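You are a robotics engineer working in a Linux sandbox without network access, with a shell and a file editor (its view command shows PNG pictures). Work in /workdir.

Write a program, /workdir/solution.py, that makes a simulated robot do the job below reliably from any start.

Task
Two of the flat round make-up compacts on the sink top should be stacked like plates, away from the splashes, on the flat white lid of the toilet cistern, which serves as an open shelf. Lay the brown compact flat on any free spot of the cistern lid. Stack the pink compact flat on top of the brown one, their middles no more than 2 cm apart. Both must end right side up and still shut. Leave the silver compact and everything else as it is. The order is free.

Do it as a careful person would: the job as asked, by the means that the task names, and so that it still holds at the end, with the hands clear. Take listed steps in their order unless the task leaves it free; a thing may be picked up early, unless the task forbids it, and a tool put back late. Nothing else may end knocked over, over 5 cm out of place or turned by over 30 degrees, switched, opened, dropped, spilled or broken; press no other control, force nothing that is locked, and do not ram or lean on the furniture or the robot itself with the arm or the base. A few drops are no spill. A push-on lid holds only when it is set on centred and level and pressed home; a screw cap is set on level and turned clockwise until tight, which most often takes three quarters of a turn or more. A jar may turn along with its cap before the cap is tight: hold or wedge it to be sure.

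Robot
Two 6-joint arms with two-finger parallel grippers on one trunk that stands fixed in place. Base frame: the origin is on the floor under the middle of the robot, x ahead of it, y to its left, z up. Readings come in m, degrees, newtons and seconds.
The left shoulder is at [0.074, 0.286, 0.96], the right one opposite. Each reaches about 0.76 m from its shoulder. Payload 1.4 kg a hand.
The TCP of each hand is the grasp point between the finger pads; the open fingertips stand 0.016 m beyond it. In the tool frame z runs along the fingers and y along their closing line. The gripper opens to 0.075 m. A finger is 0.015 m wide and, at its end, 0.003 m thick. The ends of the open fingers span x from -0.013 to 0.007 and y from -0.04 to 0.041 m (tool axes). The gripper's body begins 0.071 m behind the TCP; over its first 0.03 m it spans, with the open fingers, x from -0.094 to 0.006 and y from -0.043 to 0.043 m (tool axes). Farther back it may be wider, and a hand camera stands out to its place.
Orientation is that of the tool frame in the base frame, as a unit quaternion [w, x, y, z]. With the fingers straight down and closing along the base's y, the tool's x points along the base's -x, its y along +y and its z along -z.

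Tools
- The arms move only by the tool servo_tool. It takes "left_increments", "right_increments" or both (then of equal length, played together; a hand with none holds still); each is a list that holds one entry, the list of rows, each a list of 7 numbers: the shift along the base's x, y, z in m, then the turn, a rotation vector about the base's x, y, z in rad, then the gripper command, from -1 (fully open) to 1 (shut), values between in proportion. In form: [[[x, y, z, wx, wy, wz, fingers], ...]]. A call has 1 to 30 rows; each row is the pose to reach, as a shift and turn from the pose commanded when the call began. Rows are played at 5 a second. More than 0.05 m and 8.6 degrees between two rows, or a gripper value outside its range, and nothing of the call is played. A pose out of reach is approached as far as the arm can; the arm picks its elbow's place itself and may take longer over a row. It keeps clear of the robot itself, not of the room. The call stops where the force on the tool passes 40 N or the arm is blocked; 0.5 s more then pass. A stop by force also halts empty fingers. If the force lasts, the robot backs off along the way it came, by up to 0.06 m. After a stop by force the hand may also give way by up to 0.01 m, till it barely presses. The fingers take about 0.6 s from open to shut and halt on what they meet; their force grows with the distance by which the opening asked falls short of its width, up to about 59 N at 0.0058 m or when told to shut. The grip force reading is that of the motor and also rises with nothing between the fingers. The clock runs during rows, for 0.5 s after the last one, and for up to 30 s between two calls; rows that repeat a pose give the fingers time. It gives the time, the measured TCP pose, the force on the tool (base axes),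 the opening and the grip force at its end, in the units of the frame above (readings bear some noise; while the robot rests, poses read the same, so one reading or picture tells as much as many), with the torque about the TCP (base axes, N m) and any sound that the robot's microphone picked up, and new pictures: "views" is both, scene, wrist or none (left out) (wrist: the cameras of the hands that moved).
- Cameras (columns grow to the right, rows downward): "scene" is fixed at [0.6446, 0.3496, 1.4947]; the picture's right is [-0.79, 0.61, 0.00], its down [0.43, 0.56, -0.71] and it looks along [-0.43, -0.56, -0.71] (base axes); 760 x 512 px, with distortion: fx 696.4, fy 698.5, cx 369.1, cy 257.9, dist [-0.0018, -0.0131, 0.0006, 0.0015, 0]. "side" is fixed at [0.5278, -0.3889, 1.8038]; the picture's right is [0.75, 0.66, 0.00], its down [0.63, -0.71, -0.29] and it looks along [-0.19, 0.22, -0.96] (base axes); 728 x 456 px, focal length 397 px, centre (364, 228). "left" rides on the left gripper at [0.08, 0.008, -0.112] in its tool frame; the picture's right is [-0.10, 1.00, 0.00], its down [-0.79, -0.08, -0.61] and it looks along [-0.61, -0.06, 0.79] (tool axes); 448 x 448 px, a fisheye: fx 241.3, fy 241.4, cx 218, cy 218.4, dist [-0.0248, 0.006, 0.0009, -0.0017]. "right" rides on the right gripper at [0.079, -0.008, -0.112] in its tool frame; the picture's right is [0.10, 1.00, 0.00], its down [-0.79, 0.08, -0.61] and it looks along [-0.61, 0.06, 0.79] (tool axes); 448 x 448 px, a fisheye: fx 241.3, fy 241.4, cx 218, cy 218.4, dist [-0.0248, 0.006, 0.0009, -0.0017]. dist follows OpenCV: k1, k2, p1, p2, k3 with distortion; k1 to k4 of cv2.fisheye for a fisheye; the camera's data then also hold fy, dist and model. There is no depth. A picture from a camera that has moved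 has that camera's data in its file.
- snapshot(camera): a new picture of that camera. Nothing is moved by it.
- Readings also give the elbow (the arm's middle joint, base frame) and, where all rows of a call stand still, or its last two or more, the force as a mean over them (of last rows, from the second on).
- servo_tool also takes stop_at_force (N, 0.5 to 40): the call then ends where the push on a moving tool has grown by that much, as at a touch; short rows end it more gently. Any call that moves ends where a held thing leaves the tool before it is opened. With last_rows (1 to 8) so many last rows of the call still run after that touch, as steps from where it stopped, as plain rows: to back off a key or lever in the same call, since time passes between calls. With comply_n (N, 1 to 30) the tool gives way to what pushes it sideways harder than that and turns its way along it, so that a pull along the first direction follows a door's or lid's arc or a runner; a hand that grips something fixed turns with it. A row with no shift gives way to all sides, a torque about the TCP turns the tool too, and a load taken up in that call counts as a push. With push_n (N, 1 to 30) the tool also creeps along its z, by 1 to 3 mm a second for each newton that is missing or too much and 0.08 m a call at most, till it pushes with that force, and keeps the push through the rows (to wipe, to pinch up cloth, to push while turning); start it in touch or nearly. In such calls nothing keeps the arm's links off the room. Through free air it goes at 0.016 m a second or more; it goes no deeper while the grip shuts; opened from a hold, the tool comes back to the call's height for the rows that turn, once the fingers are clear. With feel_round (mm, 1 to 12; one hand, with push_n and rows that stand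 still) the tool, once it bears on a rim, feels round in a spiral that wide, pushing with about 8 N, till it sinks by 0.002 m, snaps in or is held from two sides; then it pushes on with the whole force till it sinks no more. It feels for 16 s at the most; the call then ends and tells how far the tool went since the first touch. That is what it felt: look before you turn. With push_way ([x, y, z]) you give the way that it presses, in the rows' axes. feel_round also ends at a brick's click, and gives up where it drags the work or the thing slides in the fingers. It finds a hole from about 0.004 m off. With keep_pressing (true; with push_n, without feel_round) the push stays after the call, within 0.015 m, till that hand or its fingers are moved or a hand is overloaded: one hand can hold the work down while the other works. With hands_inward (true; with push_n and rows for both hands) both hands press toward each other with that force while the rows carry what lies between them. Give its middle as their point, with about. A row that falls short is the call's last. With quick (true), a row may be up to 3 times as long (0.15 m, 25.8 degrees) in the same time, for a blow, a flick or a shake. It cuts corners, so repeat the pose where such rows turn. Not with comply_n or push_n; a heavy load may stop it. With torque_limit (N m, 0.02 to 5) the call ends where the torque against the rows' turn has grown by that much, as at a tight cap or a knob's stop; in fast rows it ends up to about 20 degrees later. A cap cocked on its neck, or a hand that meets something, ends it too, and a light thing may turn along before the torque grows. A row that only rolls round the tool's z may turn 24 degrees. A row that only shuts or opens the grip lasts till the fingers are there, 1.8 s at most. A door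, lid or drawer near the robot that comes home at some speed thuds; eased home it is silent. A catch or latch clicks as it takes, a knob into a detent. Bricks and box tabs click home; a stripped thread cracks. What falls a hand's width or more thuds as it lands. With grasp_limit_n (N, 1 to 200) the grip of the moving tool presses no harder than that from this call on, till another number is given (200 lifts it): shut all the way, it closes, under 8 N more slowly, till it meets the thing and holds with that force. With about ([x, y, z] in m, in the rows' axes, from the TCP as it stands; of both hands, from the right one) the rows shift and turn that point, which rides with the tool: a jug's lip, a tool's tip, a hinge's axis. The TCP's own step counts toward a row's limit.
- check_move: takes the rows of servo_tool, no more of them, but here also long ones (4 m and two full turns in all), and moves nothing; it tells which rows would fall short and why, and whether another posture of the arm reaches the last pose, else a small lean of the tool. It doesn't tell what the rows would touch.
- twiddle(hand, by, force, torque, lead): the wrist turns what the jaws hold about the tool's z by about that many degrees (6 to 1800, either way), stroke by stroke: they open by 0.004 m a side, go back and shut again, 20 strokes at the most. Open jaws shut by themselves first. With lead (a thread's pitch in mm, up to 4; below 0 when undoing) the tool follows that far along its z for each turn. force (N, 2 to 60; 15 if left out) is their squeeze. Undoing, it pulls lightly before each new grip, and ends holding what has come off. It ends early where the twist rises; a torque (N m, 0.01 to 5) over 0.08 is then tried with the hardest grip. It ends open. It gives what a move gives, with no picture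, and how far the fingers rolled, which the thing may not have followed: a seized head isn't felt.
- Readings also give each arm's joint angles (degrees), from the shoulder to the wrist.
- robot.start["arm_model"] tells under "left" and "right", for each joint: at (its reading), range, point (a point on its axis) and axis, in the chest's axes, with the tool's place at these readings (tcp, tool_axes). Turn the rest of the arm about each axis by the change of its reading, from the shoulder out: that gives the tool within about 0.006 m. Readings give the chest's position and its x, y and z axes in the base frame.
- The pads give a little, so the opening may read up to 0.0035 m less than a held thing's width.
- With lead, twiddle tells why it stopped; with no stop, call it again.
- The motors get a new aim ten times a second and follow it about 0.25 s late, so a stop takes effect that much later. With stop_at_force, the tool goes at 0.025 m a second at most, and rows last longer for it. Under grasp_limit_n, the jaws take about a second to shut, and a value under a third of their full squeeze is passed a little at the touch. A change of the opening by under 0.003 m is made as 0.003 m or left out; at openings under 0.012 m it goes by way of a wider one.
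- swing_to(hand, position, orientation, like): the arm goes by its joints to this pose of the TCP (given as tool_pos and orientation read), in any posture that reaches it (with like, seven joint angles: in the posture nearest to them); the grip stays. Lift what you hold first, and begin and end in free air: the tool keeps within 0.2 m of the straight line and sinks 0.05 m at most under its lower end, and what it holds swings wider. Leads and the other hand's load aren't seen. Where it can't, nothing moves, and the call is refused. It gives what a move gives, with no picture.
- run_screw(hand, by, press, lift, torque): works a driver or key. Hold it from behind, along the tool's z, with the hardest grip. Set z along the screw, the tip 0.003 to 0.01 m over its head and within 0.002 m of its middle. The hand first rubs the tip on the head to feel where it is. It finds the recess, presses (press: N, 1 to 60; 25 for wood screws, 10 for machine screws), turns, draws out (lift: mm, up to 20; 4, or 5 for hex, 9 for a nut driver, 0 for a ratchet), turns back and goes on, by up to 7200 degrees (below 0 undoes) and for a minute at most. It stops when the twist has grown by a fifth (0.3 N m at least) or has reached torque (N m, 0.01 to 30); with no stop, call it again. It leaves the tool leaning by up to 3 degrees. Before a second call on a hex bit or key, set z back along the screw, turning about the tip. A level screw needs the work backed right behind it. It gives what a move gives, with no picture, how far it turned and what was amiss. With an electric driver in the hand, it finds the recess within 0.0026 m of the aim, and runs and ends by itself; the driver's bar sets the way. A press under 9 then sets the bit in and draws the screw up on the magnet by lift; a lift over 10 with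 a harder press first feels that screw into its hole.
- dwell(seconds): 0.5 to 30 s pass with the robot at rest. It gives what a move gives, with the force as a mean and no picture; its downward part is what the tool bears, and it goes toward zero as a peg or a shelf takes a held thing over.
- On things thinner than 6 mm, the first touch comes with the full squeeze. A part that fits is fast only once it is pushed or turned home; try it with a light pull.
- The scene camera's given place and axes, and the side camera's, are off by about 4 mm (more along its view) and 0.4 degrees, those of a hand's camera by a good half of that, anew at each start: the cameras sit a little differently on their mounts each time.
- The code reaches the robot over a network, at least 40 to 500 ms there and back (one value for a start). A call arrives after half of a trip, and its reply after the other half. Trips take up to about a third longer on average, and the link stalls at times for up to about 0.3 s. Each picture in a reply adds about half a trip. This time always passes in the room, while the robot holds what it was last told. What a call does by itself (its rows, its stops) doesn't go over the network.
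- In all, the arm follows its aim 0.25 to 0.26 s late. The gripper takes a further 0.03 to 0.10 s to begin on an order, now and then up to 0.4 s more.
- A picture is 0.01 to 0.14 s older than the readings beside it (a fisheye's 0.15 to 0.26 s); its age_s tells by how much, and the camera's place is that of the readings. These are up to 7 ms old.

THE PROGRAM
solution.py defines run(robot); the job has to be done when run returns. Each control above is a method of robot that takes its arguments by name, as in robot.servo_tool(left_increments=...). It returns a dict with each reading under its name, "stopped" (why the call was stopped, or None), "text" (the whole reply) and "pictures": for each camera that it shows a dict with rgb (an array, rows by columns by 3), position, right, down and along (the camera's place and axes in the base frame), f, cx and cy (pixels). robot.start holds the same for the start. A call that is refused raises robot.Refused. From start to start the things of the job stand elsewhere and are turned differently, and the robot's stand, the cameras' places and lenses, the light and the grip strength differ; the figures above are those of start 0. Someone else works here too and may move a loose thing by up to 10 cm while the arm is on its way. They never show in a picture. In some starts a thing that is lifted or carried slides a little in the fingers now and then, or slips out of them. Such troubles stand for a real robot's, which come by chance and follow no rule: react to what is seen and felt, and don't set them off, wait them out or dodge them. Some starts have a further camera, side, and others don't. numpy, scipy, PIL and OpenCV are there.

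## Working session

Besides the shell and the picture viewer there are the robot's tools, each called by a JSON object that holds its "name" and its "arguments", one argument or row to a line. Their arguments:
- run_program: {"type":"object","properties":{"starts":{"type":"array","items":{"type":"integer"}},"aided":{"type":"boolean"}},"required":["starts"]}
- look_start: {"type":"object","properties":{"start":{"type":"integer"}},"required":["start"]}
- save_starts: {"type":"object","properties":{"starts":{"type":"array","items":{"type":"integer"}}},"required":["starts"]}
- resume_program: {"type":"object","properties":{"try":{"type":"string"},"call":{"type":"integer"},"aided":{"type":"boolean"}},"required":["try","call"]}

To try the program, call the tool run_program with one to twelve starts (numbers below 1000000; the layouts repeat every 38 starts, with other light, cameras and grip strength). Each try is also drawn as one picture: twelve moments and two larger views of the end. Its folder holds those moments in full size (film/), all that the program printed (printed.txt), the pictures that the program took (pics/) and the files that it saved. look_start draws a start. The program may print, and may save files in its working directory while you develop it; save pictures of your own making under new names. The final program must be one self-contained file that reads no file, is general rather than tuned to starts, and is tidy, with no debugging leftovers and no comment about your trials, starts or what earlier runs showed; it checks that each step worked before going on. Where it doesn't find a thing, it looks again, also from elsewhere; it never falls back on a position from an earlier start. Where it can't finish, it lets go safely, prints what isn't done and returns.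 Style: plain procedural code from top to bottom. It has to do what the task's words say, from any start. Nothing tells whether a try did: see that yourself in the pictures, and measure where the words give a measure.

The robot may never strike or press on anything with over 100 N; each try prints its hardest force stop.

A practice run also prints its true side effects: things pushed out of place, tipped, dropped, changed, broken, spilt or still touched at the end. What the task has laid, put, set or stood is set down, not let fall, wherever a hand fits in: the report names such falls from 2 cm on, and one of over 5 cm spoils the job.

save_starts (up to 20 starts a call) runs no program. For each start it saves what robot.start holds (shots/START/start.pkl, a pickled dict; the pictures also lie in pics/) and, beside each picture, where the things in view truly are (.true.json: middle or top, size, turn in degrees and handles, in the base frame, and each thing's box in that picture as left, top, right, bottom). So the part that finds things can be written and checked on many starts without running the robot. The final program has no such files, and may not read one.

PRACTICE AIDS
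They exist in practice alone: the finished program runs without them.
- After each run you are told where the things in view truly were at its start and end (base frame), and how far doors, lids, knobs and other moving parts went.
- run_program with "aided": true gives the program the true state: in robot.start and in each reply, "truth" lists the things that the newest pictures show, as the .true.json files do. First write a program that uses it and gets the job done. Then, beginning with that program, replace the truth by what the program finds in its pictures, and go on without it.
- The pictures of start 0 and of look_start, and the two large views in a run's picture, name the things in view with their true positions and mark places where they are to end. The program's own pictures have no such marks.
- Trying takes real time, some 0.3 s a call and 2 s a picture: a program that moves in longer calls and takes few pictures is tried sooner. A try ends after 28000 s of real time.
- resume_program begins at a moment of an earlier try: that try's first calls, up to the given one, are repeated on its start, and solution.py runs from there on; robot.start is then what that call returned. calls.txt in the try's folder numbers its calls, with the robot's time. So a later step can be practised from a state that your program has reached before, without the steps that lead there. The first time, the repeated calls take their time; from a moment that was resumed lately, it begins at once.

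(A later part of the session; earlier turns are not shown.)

View /tmp/m.png

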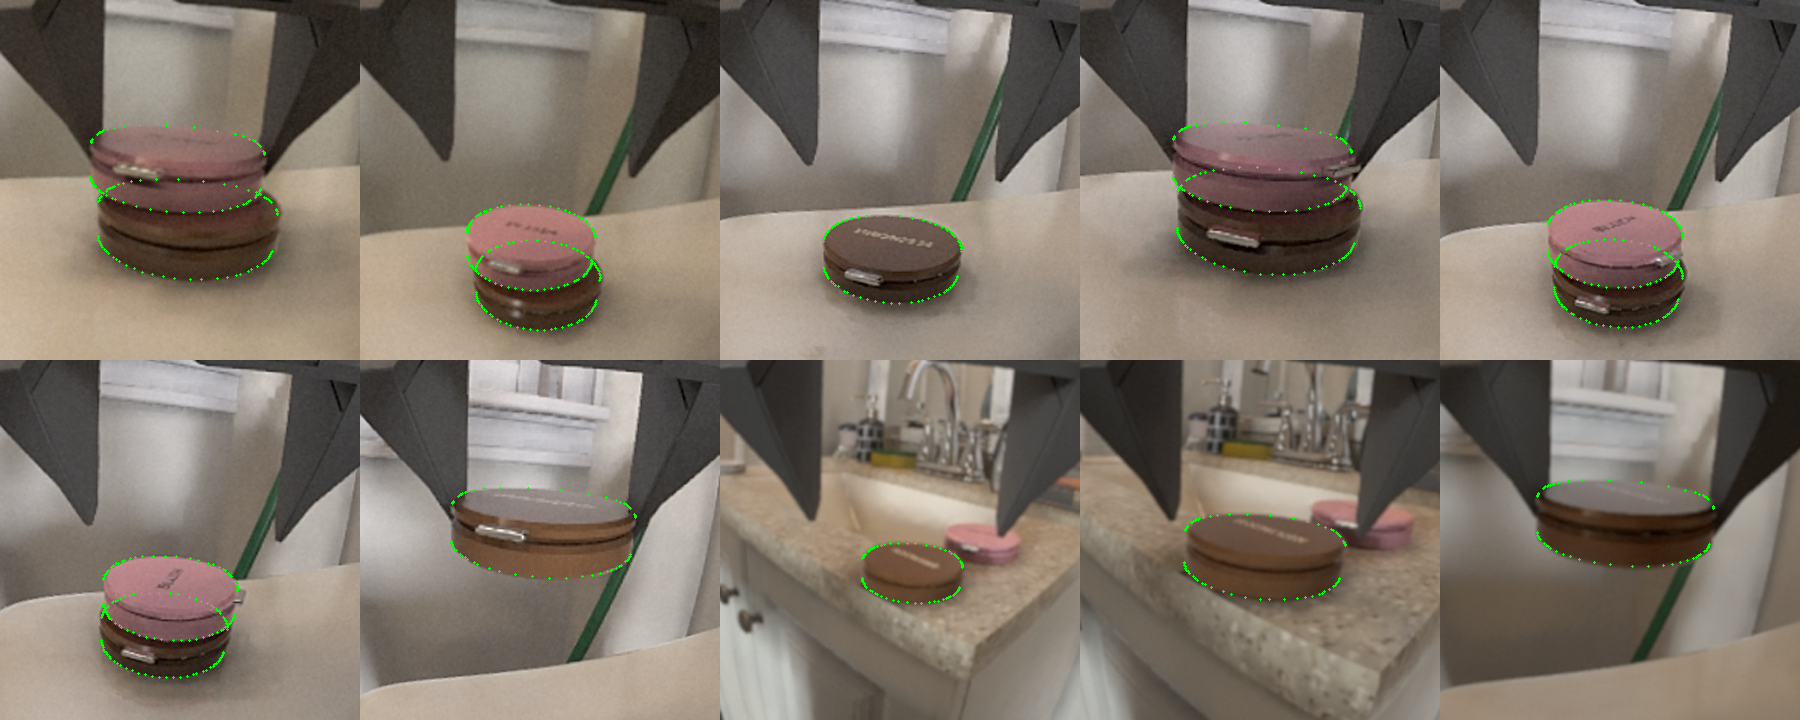

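{"name": "run_program", "arguments": {
  "starts": [1,3,5,6,7,8,9,10]
}}

```text
start 1: the program ran to its end; ended at 92 s after 57 calls; force stops 0; side effects: none; picture: runs/008_start1/film.png
truly, at the start (base frame, m): bronzer compact middle [0.414, 0.017, 0.849], turned 1.0 degrees; cistern lid top [0.424, -0.401, 0.745], turned -94.0 degrees; blush compact middle [0.567, -0.005, 0.849], turned -113.0 degrees; eye shadow compact lid middle [0.467, 0.51, 0.859], turned to -0.0 degrees (shut 0.0, open 115.0); eye shadow compact middle [0.467, 0.51, 0.849], turned -90.0 degrees; shower curtain middle [0.322, 0.651, 1.049], its own corners [[0.019, 0.652, 0.171], [0.655, 0.637, 0.171], [0.63, 0.677, 1.93], [0.05, 0.717, 1.93]], 3% lying open; air freshener can button middle [0.403, -0.507, 0.968], slid to -0.0 (shut 0.0, open 0.004); air freshener can middle [0.403, -0.507, 0.853], turned -135.0 degrees; bronzer compact lid middle [0.414, 0.016, 0.859], turned to -0.0 degrees (shut 0.0, open 115.0); flush lever middle [0.337, -0.235, 0.671], turned to -0.0 degrees (shut 0.0, open 28.0); cistern lid middle [0.424, -0.401, 0.725], turned -94.0 degrees; wipes canister lid middle [0.382, -0.592, 0.953], turned to -0.0 degrees (shut 0.0, open 120.0); wipes canister middle [0.387, -0.592, 0.846], turned -120.0 degrees; shower liner middle [0.287, 0.774, 1.089], its own corners [[-0.059, 0.784, 0.252], [0.573, 0.82, 0.25], [0.6, 0.777, 1.93], [-0.02, 0.733, 1.93]], 4% lying open; blush compact lid middle [0.567, -0.005, 0.859], turned to -0.0 degrees (shut 0.0, open 115.0); toilet lid middle [0.288, -0.403, 0.627], turned to 97.5 degrees (shut 0.0, open 98.0)
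truly, at the end (base frame, m): bronzer compact middle [0.436, -0.275, 0.749], turned -68.0 degrees; cistern lid top [0.424, -0.401, 0.745], turned -94.0 degrees; blush compact middle [0.447, -0.279, 0.767], turned -167.0 degrees; blush compact lid middle [0.447, -0.278, 0.777], turned to -0.0 degrees (shut 0.0, open 115.0); air freshener can button middle [0.403, -0.507, 0.968], slid to -0.0 (shut 0.0, open 0.004); bronzer compact lid middle [0.435, -0.275, 0.759], turned to -0.0 degrees (shut 0.0, open 115.0); eye shadow compact lid middle [0.467, 0.51, 0.859], turned to -0.0 degrees (shut 0.0, open 115.0); eye shadow compact middle [0.467, 0.51, 0.849], turned -90.0 degrees; shower curtain middle [0.322, 0.651, 1.049], its own corners [[0.019, 0.652, 0.171], [0.655, 0.637, 0.171], [0.63, 0.677, 1.93], [0.05, 0.717, 1.93]], 3% lying open; air freshener can middle [0.403, -0.507, 0.853], turned -135.0 degrees; flush lever middle [0.337, -0.235, 0.671], turned to -0.0 degrees (shut 0.0, open 28.0); cistern lid middle [0.424, -0.401, 0.725], turned -94.0 degrees; wipes canister lid middle [0.382, -0.592, 0.953], turned to -0.0 degrees (shut 0.0, open 120.0); wipes canister middle [0.387, -0.592, 0.846], turned -120.0 degrees; pop-up stopper middle [0.595, 0.25, 0.734], slid to 0.0 (shut 0.0, open 0.012)
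truly, parts that move: eye shadow compact lid turns from 0 (shut) to 115 (open) degrees: -0 at the start, -0 to -0 on the way, -0 at the end; air freshener can button slides from 0 (shut) to 4 (open) mm: -0 at the start, -0 to -0 on the way, -0 at the end; bronzer compact lid turns from 0 (shut) to 115 (open) degrees: -0 at the start, -0 to -0 on the way, -0 at the end; flush lever turns from 0 (shut) to 28 (open) degrees: -0 at the start, -0 to -0 on the way, -0 at the end; wipes canister lid turns from 0 (shut) to 120 (open) degrees: -0 at the start, -0 to -0 on the way, -0 at the end; blush compact lid turns from 0 (shut) to 115 (open) degrees: -0 at the start, -0 to -0 on the way, -0 at the end; toilet lid turns from 0 (shut) to 98 (open) degrees: 97.5 at the start, 97.5 to 97.5 on the way, 97.5 at the end; toilet seat turns from 0 (shut) to 97 (open) degrees: 97 at the start, 97 to 97 on the way, 97 at the end
Done.

start 3: the program ran to its end; ended at 104 s after 65 calls; force stops 0; side effects: none; picture: runs/008_start3/film.png
truly, at the start (base frame, m): bronzer compact middle [0.366, 0.034, 0.849], turned -161.0 degrees; cistern lid top [0.374, -0.401, 0.745], turned -94.0 degrees; blush compact middle [0.567, 0.011, 0.849], turned -83.0 degrees; eye shadow compact lid middle [0.414, 0.51, 0.859], turned to -0.0 degrees (shut 0.0, open 115.0); eye shadow compact middle [0.414, 0.51, 0.849], turned -90.0 degrees; shower curtain middle [0.272, 0.651, 1.049], its own corners [[-0.031, 0.652, 0.171], [0.605, 0.637, 0.171], [0.58, 0.677, 1.93], [0.0, 0.717, 1.93]], 3% lying open; air freshener can button middle [0.353, -0.507, 0.968], slid to -0.0 (shut 0.0, open 0.004); bronzer compact lid middle [0.366, 0.034, 0.859], turned to -0.0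 degrees (shut 0.0, open 115.0); air freshener can middle [0.353, -0.507, 0.853], turned -135.0 degrees; cistern lid middle [0.374, -0.401, 0.725], turned -94.0 degrees; flush lever middle [0.287, -0.235, 0.671], turned to -0.0 degrees (shut 0.0, open 28.0); wipes canister lid middle [0.332, -0.592, 0.953], turned to -0.0 degrees (shut 0.0, open 120.0); blush compact lid middle [0.567, 0.011, 0.859], turned to -0.0 degrees (shut 0.0, open 115.0); shower liner middle [0.237, 0.774, 1.089], its own corners [[-0.109, 0.784, 0.252], [0.523, 0.82, 0.25], [0.55, 0.777, 1.93], [-0.07, 0.733, 1.93]], 4% lying open; wipes canister middle [0.337, -0.592, 0.846], turned -120.0 degrees; pop-up stopper middle [0.545, 0.25, 0.734], slid to 0.0 (shut 0.0, open 0.012)
truly, at the end (base frame, m): bronzer compact middle [0.377, -0.254, 0.749], turned -167.0 degrees; cistern lid top [0.374, -0.401, 0.745], turned -94.0 degrees; blush compact middle [0.381, -0.255, 0.767], turned -137.0 degrees; blush compact lid middle [0.381, -0.255, 0.777], turned to -0.0 degrees (shut 0.0, open 115.0); bronzer compact lid middle [0.377, -0.253, 0.759], turned to -0.0 degrees (shut 0.0, open 115.0); air freshener can button middle [0.353, -0.507, 0.968], slid to -0.0 (shut 0.0, open 0.004); eye shadow compact lid middle [0.414, 0.51, 0.859], turned to -0.0 degrees (shut 0.0, open 115.0); eye shadow compact middle [0.414, 0.51, 0.849], turned -90.0 degrees; shower curtain middle [0.272, 0.651, 1.049], its own corners [[-0.031, 0.652, 0.171], [0.605, 0.637, 0.171], [0.58, 0.677, 1.93], [0.0, 0.717, 1.93]], 3% lying open; air freshener can middle [0.353, -0.507, 0.853], turned -135.0 degrees; cistern lid middle [0.374, -0.401, 0.725], turned -94.0 degrees; flush lever middle [0.287, -0.235, 0.671], turned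 to -0.0 degrees (shut 0.0, open 28.0); wipes canister lid middle [0.332, -0.592, 0.953], turned to -0.0 degrees (shut 0.0, open 120.0); pop-up stopper middle [0.545, 0.25, 0.734], slid to 0.0 (shut 0.0, open 0.012); wipes canister middle [0.337, -0.592, 0.846], turned -120.0 degrees
truly, parts that move: eye shadow compact lid turns from 0 (shut) to 115 (open) degrees: -0 at the start, -0 to -0 on the way, -0 at the end; air freshener can button slides from 0 (shut) to 4 (open) mm: -0 at the start, -0 to -0 on the way, -0 at the end; bronzer compact lid turns from 0 (shut) to 115 (open) degrees: -0 at the start, -0 to -0 on the way, -0 at the end; flush lever turns from 0 (shut) to 28 (open) degrees: -0 at the start, -0 to -0 on the way, -0 at the end; wipes canister lid turns from 0 (shut) to 120 (open) degrees: -0 at the start, -0 to -0 on the way, -0 at the end; blush compact lid turns from 0 (shut) to 115 (open) degrees: -0 at the start, -0 to -0 on the way, -0 at the end; pop-up stopper slides from 0 (shut) to 12 (open) mm: 0 at the start, 0 to 0 on the way, 0 at the end; toilet lid turns from 0 (shut) to 98 (open) degrees: 97.5 at the start, 97.5 to 97.5 on the way, 97.5 at the end
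Done.

start 5: the program ran to its end; ended at 97 s after 54 calls; force stops 0; side effects: none; picture: runs/008_start5/film.png
truly, at the start (base frame, m): bronzer compact middle [0.405, -0.017, 0.849], turned -89.0 degrees; cistern lid top [0.424, -0.401, 0.745], turned -94.0 degrees; blush compact middle [0.641, -0.022, 0.849], turned -167.0 degrees; bronzer compact lid middle [0.405, -0.017, 0.859], turned to -0.0 degrees (shut 0.0, open 115.0); air freshener can button middle [0.403, -0.507, 0.968], slid to -0.0 (shut 0.0, open 0.004); air freshener can middle [0.403, -0.507, 0.853], turned -135.0 degrees; flush lever middle [0.337, -0.235, 0.671], turned to -0.0 degrees (shut 0.0, open 28.0); cistern lid middle [0.424, -0.401, 0.725], turned -94.0 degrees; wipes canister lid middle [0.382, -0.592, 0.953], turned to -0.0 degrees (shut 0.0, open 120.0); wipes canister middle [0.387, -0.592, 0.846], turned -120.0 degrees; blush compact lid middle [0.641, -0.022, 0.859], turned to -0.0 degrees (shut 0.0, open 115.0); toilet lid middle [0.288, -0.403, 0.627], turned to 97.5 degrees (shut 0.0, open 98.0); toilet seat middle [0.269, -0.402, 0.626], turned to 97.0 degrees (shut 0.0, open 97.0)
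truly, at the end (base frame, m): bronzer compact middle [0.443, -0.275, 0.749], turned -160.0 degrees; cistern lid top [0.424, -0.401, 0.745], turned -94.0 degrees; blush compact middle [0.449, -0.278, 0.767], turned 127.0 degrees; blush compact lid middle [0.449, -0.278, 0.776], turned to -0.0 degrees (shut 0.0, open 115.0); air freshener can button middle [0.403, -0.507, 0.968], slid to -0.0 (shut 0.0, open 0.004); bronzer compact lid middle [0.443, -0.275, 0.759], turned to -0.0 degrees (shut 0.0, open 115.0); air freshener can middle [0.403, -0.507, 0.853], turned -135.0 degrees; eye shadow compact lid middle [0.493, 0.51, 0.859], turned to -0.0 degrees (shut 0.0, open 115.0); eye shadow compact middle [0.493, 0.51, 0.849], turned -90.0 degrees; shower curtain middle [0.322, 0.651, 1.049], its own corners [[0.019, 0.652, 0.171], [0.655, 0.637, 0.171], [0.63, 0.677, 1.93], [0.05, 0.717, 1.93]], 3% lying open; flush lever middle [0.337, -0.235, 0.671], turned to -0.0 degrees (shut 0.0, open 28.0); cistern lid middle [0.424, -0.401, 0.725], turned -94.0 degrees; wipes canister lid middle [0.382, -0.592, 0.953], turned to -0.0 degrees (shut 0.0, open 120.0); wipes canister middle [0.387, -0.592, 0.846], turned -120.0 degrees; pop-up stopper middle [0.595, 0.25, 0.734], slid to 0.0 (shut 0.0, open 0.012)
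truly, parts that move: bronzer compact lid turns from 0 (shut) to 115 (open) degrees: -0 at the start, -0 to -0 on the way, -0 at the end; air freshener can button slides from 0 (shut) to 4 (open) mm: -0 at the start, -0 to -0 on the way, -0 at the end; flush lever turns from 0 (shut) to 28 (open) degrees: -0 at the start, -0 to -0 on the way, -0 at the end; wipes canister lid turns from 0 (shut) to 120 (open) degrees: -0 at the start, -0 to -0 on the way, -0 at the end; blush compact lid turns from 0 (shut) to 115 (open) degrees: -0 at the start, -0 to -0 on the way, -0 at the end; toilet lid turns from 0 (shut) to 98 (open) degrees: 97.5 at the start, 97.5 to 97.5 on the way, 97.5 at the end; toilet seat turns from 0 (shut) to 97 (open) degrees: 97 at the start, 97 to 97 on the way, 97 at the end; eye shadow compact lid turns from 0 (shut) to 115 (open) degrees: -0 at the start, -0 to -0 on the way, -0 at the end
Done.

start 6: the program ran to its end; ended at 96 s after 54 calls; force stops 0; side effects: none; picture: runs/008_start6/film.png
truly, at the start (base frame, m): bronzer compact middle [0.511, 0.035, 0.849], turned 29.0 degrees; cistern lid top [0.474, -0.351, 0.745], turned -94.0 degrees; blush compact middle [0.619, 0.034, 0.849], turned -82.0 degrees; shower curtain middle [0.372, 0.701, 1.049], its own corners [[0.069, 0.702, 0.171], [0.705, 0.687, 0.171], [0.68, 0.727, 1.93], [0.1, 0.767, 1.93]], 3% lying open; eye shadow compact lid middle [0.523, 0.56, 0.859], turned to -0.0 degrees (shut 0.0, open 115.0); eye shadow compact middle [0.523, 0.56, 0.849], turned -90.0 degrees; bronzer compact lid middle [0.511, 0.034, 0.859], turned to -0.0 degrees (shut 0.0, open 115.0); air freshener can button middle [0.453, -0.457, 0.968], slid to -0.0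 (shut 0.0, open 0.004); flush lever middle [0.387, -0.185, 0.671], turned to -0.0 degrees (shut 0.0, open 28.0); air freshener can middle [0.453, -0.457, 0.853], turned -135.0 degrees; cistern lid middle [0.474, -0.351, 0.725], turned -94.0 degrees; wipes canister lid middle [0.432, -0.542, 0.953], turned to -0.0 degrees (shut 0.0, open 120.0); shower liner middle [0.337, 0.824, 1.089], its own corners [[-0.009, 0.834, 0.252], [0.623, 0.87, 0.25], [0.65, 0.827, 1.93], [0.03, 0.783, 1.93]], 4% lying open; blush compact lid middle [0.619, 0.034, 0.859], turned to -0.0 degrees (shut 0.0, open 115.0); toilet seat middle [0.319, -0.352, 0.626], turned to 97.0 degrees (shut 0.0, open 97.0); toilet lid middle [0.338, -0.353, 0.627], turned to 97.5 degrees (shut 0.0, open 98.0)
truly, at the end (base frame, m): bronzer compact middle [0.487, -0.237, 0.749], turned 16.0 degrees; cistern lid top [0.474, -0.351, 0.745], turned -94.0 degrees; blush compact middle [0.493, -0.24, 0.767], turned -137.0 degrees; air freshener can button middle [0.453, -0.457, 0.968], slid to -0.0 (shut 0.0, open 0.004); blush compact lid middle [0.493, -0.24, 0.777], turned to -0.0 degrees (shut 0.0, open 115.0); bronzer compact lid middle [0.487, -0.237, 0.759], turned to -0.0 degrees (shut 0.0, open 115.0); air freshener can middle [0.453, -0.457, 0.853], turned -135.0 degrees; wipes canister lid middle [0.432, -0.542, 0.953], turned to -0.0 degrees (shut 0.0, open 120.0); flush lever middle [0.387, -0.185, 0.671], turned to -0.0 degrees (shut 0.0, open 28.0); cistern lid middle [0.474, -0.351, 0.725], turned -94.0 degrees; eye shadow compact lid middle [0.523, 0.56, 0.859], turned to -0.0 degrees (shut 0.0, open 115.0); wipes canister middle [0.437, -0.542, 0.846], turned -120.0 degrees; eye shadow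 compact middle [0.523, 0.56, 0.849], turned -90.0 degrees; shower curtain middle [0.372, 0.701, 1.049], its own corners [[0.069, 0.702, 0.171], [0.705, 0.687, 0.171], [0.68, 0.727, 1.93], [0.1, 0.767, 1.93]], 3% lying open; toilet lid middle [0.338, -0.353, 0.627], turned to 97.5 degrees (shut 0.0, open 98.0); toilet seat middle [0.319, -0.352, 0.626], turned to 97.0 degrees (shut 0.0, open 97.0)
truly, parts that move: eye shadow compact lid turns from 0 (shut) to 115 (open) degrees: -0 at the start, -0 to -0 on the way, -0 at the end; bronzer compact lid turns from 0 (shut) to 115 (open) degrees: -0 at the start, -0 to -0 on the way, -0 at the end; air freshener can button slides from 0 (shut) to 4 (open) mm: -0 at the start, -0 to -0 on the way, -0 at the end; flush lever turns from 0 (shut) to 28 (open) degrees: -0 at the start, -0 to -0 on the way, -0 at the end; wipes canister lid turns from 0 (shut) to 120 (open) degrees: -0 at the start, -0 to -0 on the way, -0 at the end; blush compact lid turns from 0 (shut) to 115 (open) degrees: -0 at the start, -0 to -0 on the way, -0 at the end; toilet seat turns from 0 (shut) to 97 (open) degrees: 97 at the start, 97 to 97 on the way, 97 at the end; toilet lid turns from 0 (shut) to 98 (open) degrees: 97.5 at the start, 97.5 to 97.5 on the way, 97.5 at the end
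Done.

start 7: the program ran to its end; ended at 99 s after 55 calls; force stops 0; side effects: none; picture: runs/008_start7/film.png
truly, at the start (base frame, m): bronzer compact middle [0.465, -0.043, 0.849], turned -80.0 degrees; cistern lid top [0.474, -0.451, 0.745], turned -94.0 degrees; blush compact middle [0.656, -0.054, 0.849], turned 56.0 degrees; shower curtain middle [0.372, 0.602, 1.049], its own corners [[0.069, 0.602, 0.171], [0.705, 0.587, 0.171], [0.68, 0.627, 1.93], [0.1, 0.667, 1.93]], 3% lying open; air freshener can button middle [0.453, -0.557, 0.968], slid to -0.0 (shut 0.0, open 0.004); bronzer compact lid middle [0.465, -0.043, 0.859], turned to -0.0 degrees (shut 0.0, open 115.0); flush lever middle [0.387, -0.285, 0.671], turned to -0.0 degrees (shut 0.0, open 28.0); air freshener can middle [0.453, -0.557, 0.853], turned -135.0 degrees; eye shadow compact lid middle [0.599, 0.46, 0.859], turned to -0.0 degrees (shut 0.0, open 115.0); eye shadow compact middle [0.599, 0.46, 0.849], turned -90.0 degrees; cistern lid middle [0.474, -0.451, 0.725], turned -94.0 degrees; wipes canister lid middle [0.432, -0.642, 0.953], turned to -0.0 degrees (shut 0.0, open 120.0); toilet seat middle [0.319, -0.452, 0.626], turned to 97.0 degrees (shut 0.0, open 97.0); toilet lid middle [0.338, -0.453, 0.627], turned to 97.5 degrees (shut 0.0, open 98.0); wipes canister middle [0.438, -0.642, 0.846], turned -120.0 degrees; shower liner middle [0.337, 0.724, 1.089], its own corners [[-0.009, 0.734, 0.252], [0.622, 0.77, 0.25], [0.65, 0.727, 1.93], [0.03, 0.683, 1.93]], 4% lying open
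truly, at the end (base frame, m): bronzer compact middle [0.481, -0.317, 0.749], turned -142.0 degrees; cistern lid top [0.474, -0.451, 0.745], turned -94.0 degrees; blush compact middle [0.49, -0.322, 0.767], turned 21.0 degrees; shower curtain middle [0.372, 0.602, 1.049], its own corners [[0.069, 0.602, 0.171], [0.705, 0.587, 0.171], [0.68, 0.627, 1.93], [0.1, 0.667, 1.93]], 3% lying open; blush compact lid middle [0.491, -0.322, 0.777], turned to -0.0 degrees (shut 0.0, open 115.0); bronzer compact lid middle [0.481, -0.317, 0.759], turned to -0.0 degrees (shut 0.0, open 115.0); air freshener can button middle [0.453, -0.557, 0.968], slid to -0.0 (shut 0.0, open 0.004); flush lever middle [0.387, -0.285, 0.671], turned to -0.0 degrees (shut 0.0, open 28.0); eye shadow compact lid middle [0.599, 0.46, 0.859], turned to -0.0 degrees (shut 0.0, open 115.0); air freshener can middle [0.453, -0.557, 0.853], turned -135.0 degrees; eye shadow compact middle [0.599, 0.46, 0.849], turned -90.0 degrees; cistern lid middle [0.474, -0.451, 0.725], turned -94.0 degrees; shower liner middle [0.337, 0.724, 1.089], its own corners [[-0.009, 0.734, 0.252], [0.622, 0.77, 0.25], [0.65, 0.727, 1.93], [0.03, 0.683, 1.93]], 4% lying open; wipes canister lid middle [0.432, -0.642, 0.953], turned to -0.0 degrees (shut 0.0, open 120.0)
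truly, parts that move: air freshener can button slides from 0 (shut) to 4 (open) mm: -0 at the start, -0 to -0 on the way, -0 at the end; bronzer compact lid turns from 0 (shut) to 115 (open) degrees: -0 at the start, -0 to -0 on the way, -0 at the end; flush lever turns from 0 (shut) to 28 (open) degrees: -0 at the start, -0 to -0 on the way, -0 at the end; eye shadow compact lid turns from 0 (shut) to 115 (open) degrees: -0 at the start, -0 to -0 on the way, -0 at the end; wipes canister lid turns from 0 (shut) to 120 (open) degrees: -0 at the start, -0 to -0 on the way, -0 at the end; toilet seat turns from 0 (shut) to 97 (open) degrees: 97 at the start, 97 to 97 on the way, 97 at the end; toilet lid turns from 0 (shut) to 98 (open) degrees: 97.5 at the start, 97.5 to 97.5 on the way, 97.5 at the end; blush compact lid turns from 0 (shut) to 115 (open) degrees: -0 at the start, -0 to -0 on the way, -0 at the end
Done.

start 8: the program ran to its end; ended at 102 s after 55 calls; force stops 0; side effects: none; picture: runs/008_start8/film.png
truly, at the start (base frame, m): bronzer compact middle [0.376, -0.085, 0.849], turned -74.0 degrees; cistern lid top [0.374, -0.451, 0.745], turned -94.0 degrees; blush compact middle [0.524, -0.087, 0.849], turned -180.0 degrees; air freshener can button middle [0.353, -0.557, 0.968], slid to -0.0 (shut 0.0, open 0.004); eye shadow compact lid middle [0.47, 0.43, 0.859], turned to -0.0 degrees (shut 0.0, open 115.0); eye shadow compact middle [0.47, 0.43, 0.849], turned -90.0 degrees; air freshener can middle [0.353, -0.557, 0.853], turned -135.0 degrees; shower curtain middle [0.272, 0.601, 1.049], its own corners [[-0.031, 0.602, 0.171], [0.605, 0.587, 0.171], [0.58, 0.627, 1.93], [0.0, 0.667, 1.93]], 3% lying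 open; wipes canister lid middle [0.332, -0.642, 0.953], turned to -0.0 degrees (shut 0.0, open 120.0); bronzer compact lid middle [0.376, -0.085, 0.859], turned to -0.0 degrees (shut 0.0, open 115.0); cistern lid middle [0.374, -0.451, 0.725], turned -94.0 degrees; flush lever middle [0.287, -0.285, 0.671], turned to -0.0 degrees (shut 0.0, open 28.0); wipes canister middle [0.337, -0.642, 0.846], turned -120.0 degrees; pop-up stopper middle [0.545, 0.2, 0.734], slid to 0.0 (shut 0.0, open 0.012); blush compact lid middle [0.524, -0.087, 0.859], turned to -0.0 degrees (shut 0.0, open 115.0); toilet lid middle [0.238, -0.453, 0.627], turned to 97.5 degrees (shut 0.0, open 98.0)
truly, at the end (base frame, m): bronzer compact middle [0.389, -0.325, 0.749], turned -138.0 degrees; cistern lid top [0.374, -0.451, 0.745], turned -94.0 degrees; blush compact middle [0.402, -0.329, 0.767], turned 113.0 degrees; eye shadow compact lid middle [0.47, 0.43, 0.859], turned to -0.0 degrees (shut 0.0, open 115.0); blush compact lid middle [0.402, -0.329, 0.776], turned to -0.0 degrees (shut 0.0, open 115.0); eye shadow compact middle [0.47, 0.43, 0.849], turned -90.0 degrees; shower curtain middle [0.272, 0.601, 1.049], its own corners [[-0.031, 0.602, 0.171], [0.605, 0.587, 0.171], [0.58, 0.627, 1.93], [0.0, 0.667, 1.93]], 3% lying open; bronzer compact lid middle [0.388, -0.324, 0.759], turned to -0.0 degrees (shut 0.0, open 115.0); air freshener can button middle [0.353, -0.557, 0.968], slid to -0.0 (shut 0.0, open 0.004); flush lever middle [0.287, -0.285, 0.671], turned to -0.0 degrees (shut 0.0, open 28.0); air freshener can middle [0.353, -0.557, 0.853], turned -135.0 degrees; cistern lid middle [0.374, -0.451, 0.725], turned -94.0 degrees; pop-up stopper middle [0.545, 0.2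, 0.734], slid to 0.0 (shut 0.0, open 0.012); wipes canister lid middle [0.332, -0.642, 0.953], turned to -0.0 degrees (shut 0.0, open 120.0); shower liner middle [0.237, 0.724, 1.089], its own corners [[-0.109, 0.734, 0.252], [0.523, 0.77, 0.25], [0.55, 0.727, 1.93], [-0.07, 0.683, 1.93]], 4% lying open; clear toiletry case lid middle [0.695, -0.026, 0.967], turned to -0.0 degrees (shut 0.0, open 95.0)
truly, parts that move: air freshener can button slides from 0 (shut) to 4 (open) mm: -0 at the start, -0 to -0 on the way, -0 at the end; eye shadow compact lid turns from 0 (shut) to 115 (open) degrees: -0 at the start, -0 to -0 on the way, -0 at the end; wipes canister lid turns from 0 (shut) to 120 (open) degrees: -0 at the start, -0 to -0 on the way, -0 at the end; bronzer compact lid turns from 0 (shut) to 115 (open) degrees: -0 at the start, -0 to -0 on the way, -0 at the end; flush lever turns from 0 (shut) to 28 (open) degrees: -0 at the start, -0 to -0 on the way, -0 at the end; pop-up stopper slides from 0 (shut) to 12 (open) mm: 0 at the start, 0 to 0 on the way, 0 at the end; blush compact lid turns from 0 (shut) to 115 (open) degrees: -0 at the start, -0 to -0 on the way, -0 at the end; toilet lid turns from 0 (shut) to 98 (open) degrees: 97.5 at the start, 97.5 to 97.5 on the way, 97.5 at the end
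Done.

start 9: the program ran to its end; ended at 99 s after 56 calls; force stops 0; side effects: none; picture: runs/008_start9/film.png
truly, at the start (base frame, m): bronzer compact middle [0.456, 0.003, 0.849], turned 94.0 degrees; cistern lid top [0.424, -0.401, 0.745], turned -94.0 degrees; blush compact middle [0.659, 0.0, 0.849], turned 110.0 degrees; shower curtain middle [0.322, 0.651, 1.049], its own corners [[0.019, 0.652, 0.171], [0.655, 0.637, 0.171], [0.63, 0.677, 1.93], [0.05, 0.717, 1.93]], 3% lying open; eye shadow compact lid middle [0.473, 0.51, 0.859], turned to -0.0 degrees (shut 0.0, open 115.0); eye shadow compact middle [0.473, 0.51, 0.849], turned -90.0 degrees; bronzer compact lid middle [0.456, 0.003, 0.859], turned to -0.0 degrees (shut 0.0, open 115.0); air freshener can button middle [0.403, -0.507, 0.968], slid to -0.0 (shut 0.0, open 0.004); flush lever middle [0.337, -0.235, 0.671], turned to -0.0 degrees (shut 0.0, open 28.0); shower liner middle [0.287, 0.774, 1.089], its own corners [[-0.059, 0.784, 0.252], [0.573, 0.82, 0.25], [0.6, 0.777, 1.93], [-0.02, 0.733, 1.93]], 4% lying open; air freshener can middle [0.403, -0.507, 0.853], turned -135.0 degrees; cistern lid middle [0.424, -0.401, 0.725], turned -94.0 degrees; wipes canister lid middle [0.382, -0.592, 0.953], turned to -0.0 degrees (shut 0.0, open 120.0); pop-up stopper middle [0.595, 0.25, 0.734], slid to 0.0 (shut 0.0, open 0.012); toilet lid middle [0.288, -0.403, 0.627], turned to 97.5 degrees (shut 0.0, open 98.0); toilet seat middle [0.269, -0.402, 0.626], turned to 97.0 degrees (shut 0.0, open 97.0)
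truly, at the end (base frame, m): bronzer compact middle [0.44, -0.272, 0.749], turned 30.0 degrees; cistern lid top [0.424, -0.401, 0.745], turned -94.0 degrees; blush compact middle [0.447, -0.276, 0.767], turned 59.0 degrees; blush compact lid middle [0.448, -0.277, 0.776], turned to -0.0 degrees (shut 0.0, open 115.0); air freshener can button middle [0.403, -0.507, 0.968], slid to -0.0 (shut 0.0, open 0.004); bronzer compact lid middle [0.44, -0.272, 0.759], turned to -0.0 degrees (shut 0.0, open 115.0); eye shadow compact lid middle [0.473, 0.51, 0.859], turned to -0.0 degrees (shut 0.0, open 115.0); eye shadow compact middle [0.473, 0.51, 0.849], turned -90.0 degrees; shower curtain middle [0.322, 0.651, 1.049], its own corners [[0.019, 0.652, 0.171], [0.655, 0.637, 0.171], [0.63, 0.677, 1.93], [0.05, 0.717, 1.93]], 3% lying open; air freshener can middle [0.403, -0.507, 0.853], turned -135.0 degrees; flush lever middle [0.337, -0.235, 0.671], turned to -0.0 degrees (shut 0.0, open 28.0); cistern lid middle [0.424, -0.401, 0.725], turned -94.0 degrees; wipes canister lid middle [0.382, -0.592, 0.953], turned to -0.0 degrees (shut 0.0, open 120.0); wipes canister middle [0.387, -0.592, 0.846], turned -120.0 degrees; pop-up stopper middle [0.595, 0.25, 0.734], slid to 0.0 (shut 0.0, open 0.012)
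truly, parts that move: eye shadow compact lid turns from 0 (shut) to 115 (open) degrees: -0 at the start, -0 to -0 on the way, -0 at the end; bronzer compact lid turns from 0 (shut) to 115 (open) degrees: -0 at the start, -0 to -0 on the way, -0 at the end; air freshener can button slides from 0 (shut) to 4 (open) mm: -0 at the start, -0 to -0 on the way, -0 at the end; flush lever turns from 0 (shut) to 28 (open) degrees: -0 at the start, -0 to -0 on the way, -0 at the end; wipes canister lid turns from 0 (shut) to 120 (open) degrees: -0 at the start, -0 to -0 on the way, -0 at the end; pop-up stopper slides from 0 (shut) to 12 (open) mm: 0 at the start, 0 to 0 on the way, 0 at the end; toilet lid turns from 0 (shut) to 98 (open) degrees: 97.5 at the start, 97.5 to 97.5 on the way, 97.5 at the end; toilet seat turns from 0 (shut) to 97 (open) degrees: 97 at the start, 97 to 97 on the way, 97 at the end
Done.

start 10: the program ran to its end; ended at 97 s after 55 calls; force stops 0; side effects: none; picture: runs/008_start10/film.png
truly, at the start (base frame, m): bronzer compact middle [0.498, 0.018, 0.849], turned 84.0 degrees; cistern lid top [0.474, -0.351, 0.745], turned -94.0 degrees; blush compact middle [0.631, 0.037, 0.849], turned -175.0 degrees; air freshener can button middle [0.453, -0.457, 0.968], slid to -0.0 (shut 0.0, open 0.004); air freshener can middle [0.453, -0.457, 0.853], turned -135.0 degrees; bronzer compact lid middle [0.498, 0.018, 0.859], turned to -0.0 degrees (shut 0.0, open 115.0); wipes canister lid middle [0.432, -0.542, 0.953], turned to -0.0 degrees (shut 0.0, open 120.0); cistern lid middle [0.474, -0.351, 0.725], turned -94.0 degrees; wipes canister middle [0.437, -0.542, 0.846], turned -120.0 degrees; flush lever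 middle [0.387, -0.185, 0.671], turned to -0.0 degrees (shut 0.0, open 28.0); toilet lid middle [0.338, -0.353, 0.627], turned to 97.5 degrees (shut 0.0, open 98.0); toilet seat middle [0.319, -0.352, 0.626], turned to 97.0 degrees (shut 0.0, open 97.0); blush compact lid middle [0.631, 0.037, 0.859], turned to -0.0 degrees (shut 0.0, open 115.0)
truly, at the end (base frame, m): bronzer compact middle [0.479, -0.225, 0.749], turned 21.0 degrees; cistern lid top [0.474, -0.351, 0.745], turned -94.0 degrees; blush compact middle [0.484, -0.228, 0.767], turned 116.0 degrees; air freshener can button middle [0.453, -0.457, 0.968], slid to -0.0 (shut 0.0, open 0.004); blush compact lid middle [0.484, -0.228, 0.777], turned to -0.0 degrees (shut 0.0, open 115.0); bronzer compact lid middle [0.48, -0.225, 0.759], turned to -0.0 degrees (shut 0.0, open 115.0); air freshener can middle [0.453, -0.457, 0.853], turned -135.0 degrees; wipes canister lid middle [0.432, -0.542, 0.953], turned to -0.0 degrees (shut 0.0, open 120.0); flush lever middle [0.387, -0.185, 0.671], turned to -0.0 degrees (shut 0.0, open 28.0); cistern lid middle [0.474, -0.351, 0.725], turned -94.0 degrees; wipes canister middle [0.437, -0.542, 0.846], turned -120.0 degrees; shower curtain middle [0.372, 0.701, 1.049], its own corners [[0.069, 0.702, 0.171], [0.705, 0.687, 0.171], [0.68, 0.727, 1.93], [0.1, 0.767, 1.93]], 3% lying open; toilet lid middle [0.338, -0.353, 0.627], turned to 97.5 degrees (shut 0.0, open 98.0); toilet seat middle [0.319, -0.352, 0.626], turned to 97.0 degrees (shut 0.0, open 97.0)
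truly, parts that move: air freshener can button slides from 0 (shut) to 4 (open) mm: -0 at the start, -0 to -0 on the way, -0 at the end; bronzer compact lid turns from 0 (shut) to 115 (open) degrees: -0 at the start, -0 to -0 on the way, -0 at the end; wipes canister lid turns from 0 (shut) to 120 (open) degrees: -0 at the start, -0 to -0 on the way, -0 at the end; flush lever turns from 0 (shut) to 28 (open) degrees: -0 at the start, -0 to -0 on the way, -0 at the end; toilet lid turns from 0 (shut) to 98 (open) degrees: 97.5 at the start, 97.5 to 97.5 on the way, 97.5 at the end; toilet seat turns from 0 (shut) to 97 (open) degrees: 97 at the start, 97 to 97 on the way, 97 at the end; blush compact lid turns from 0 (shut) to 115 (open) degrees: -0 at the start, -0 to -0 on the way, -0 at the end; clear toiletry case lid turns from 0 (shut) to 95 (open) degrees: -0 at the start, -0 to -0 on the way, -0 at the end
Done.
```

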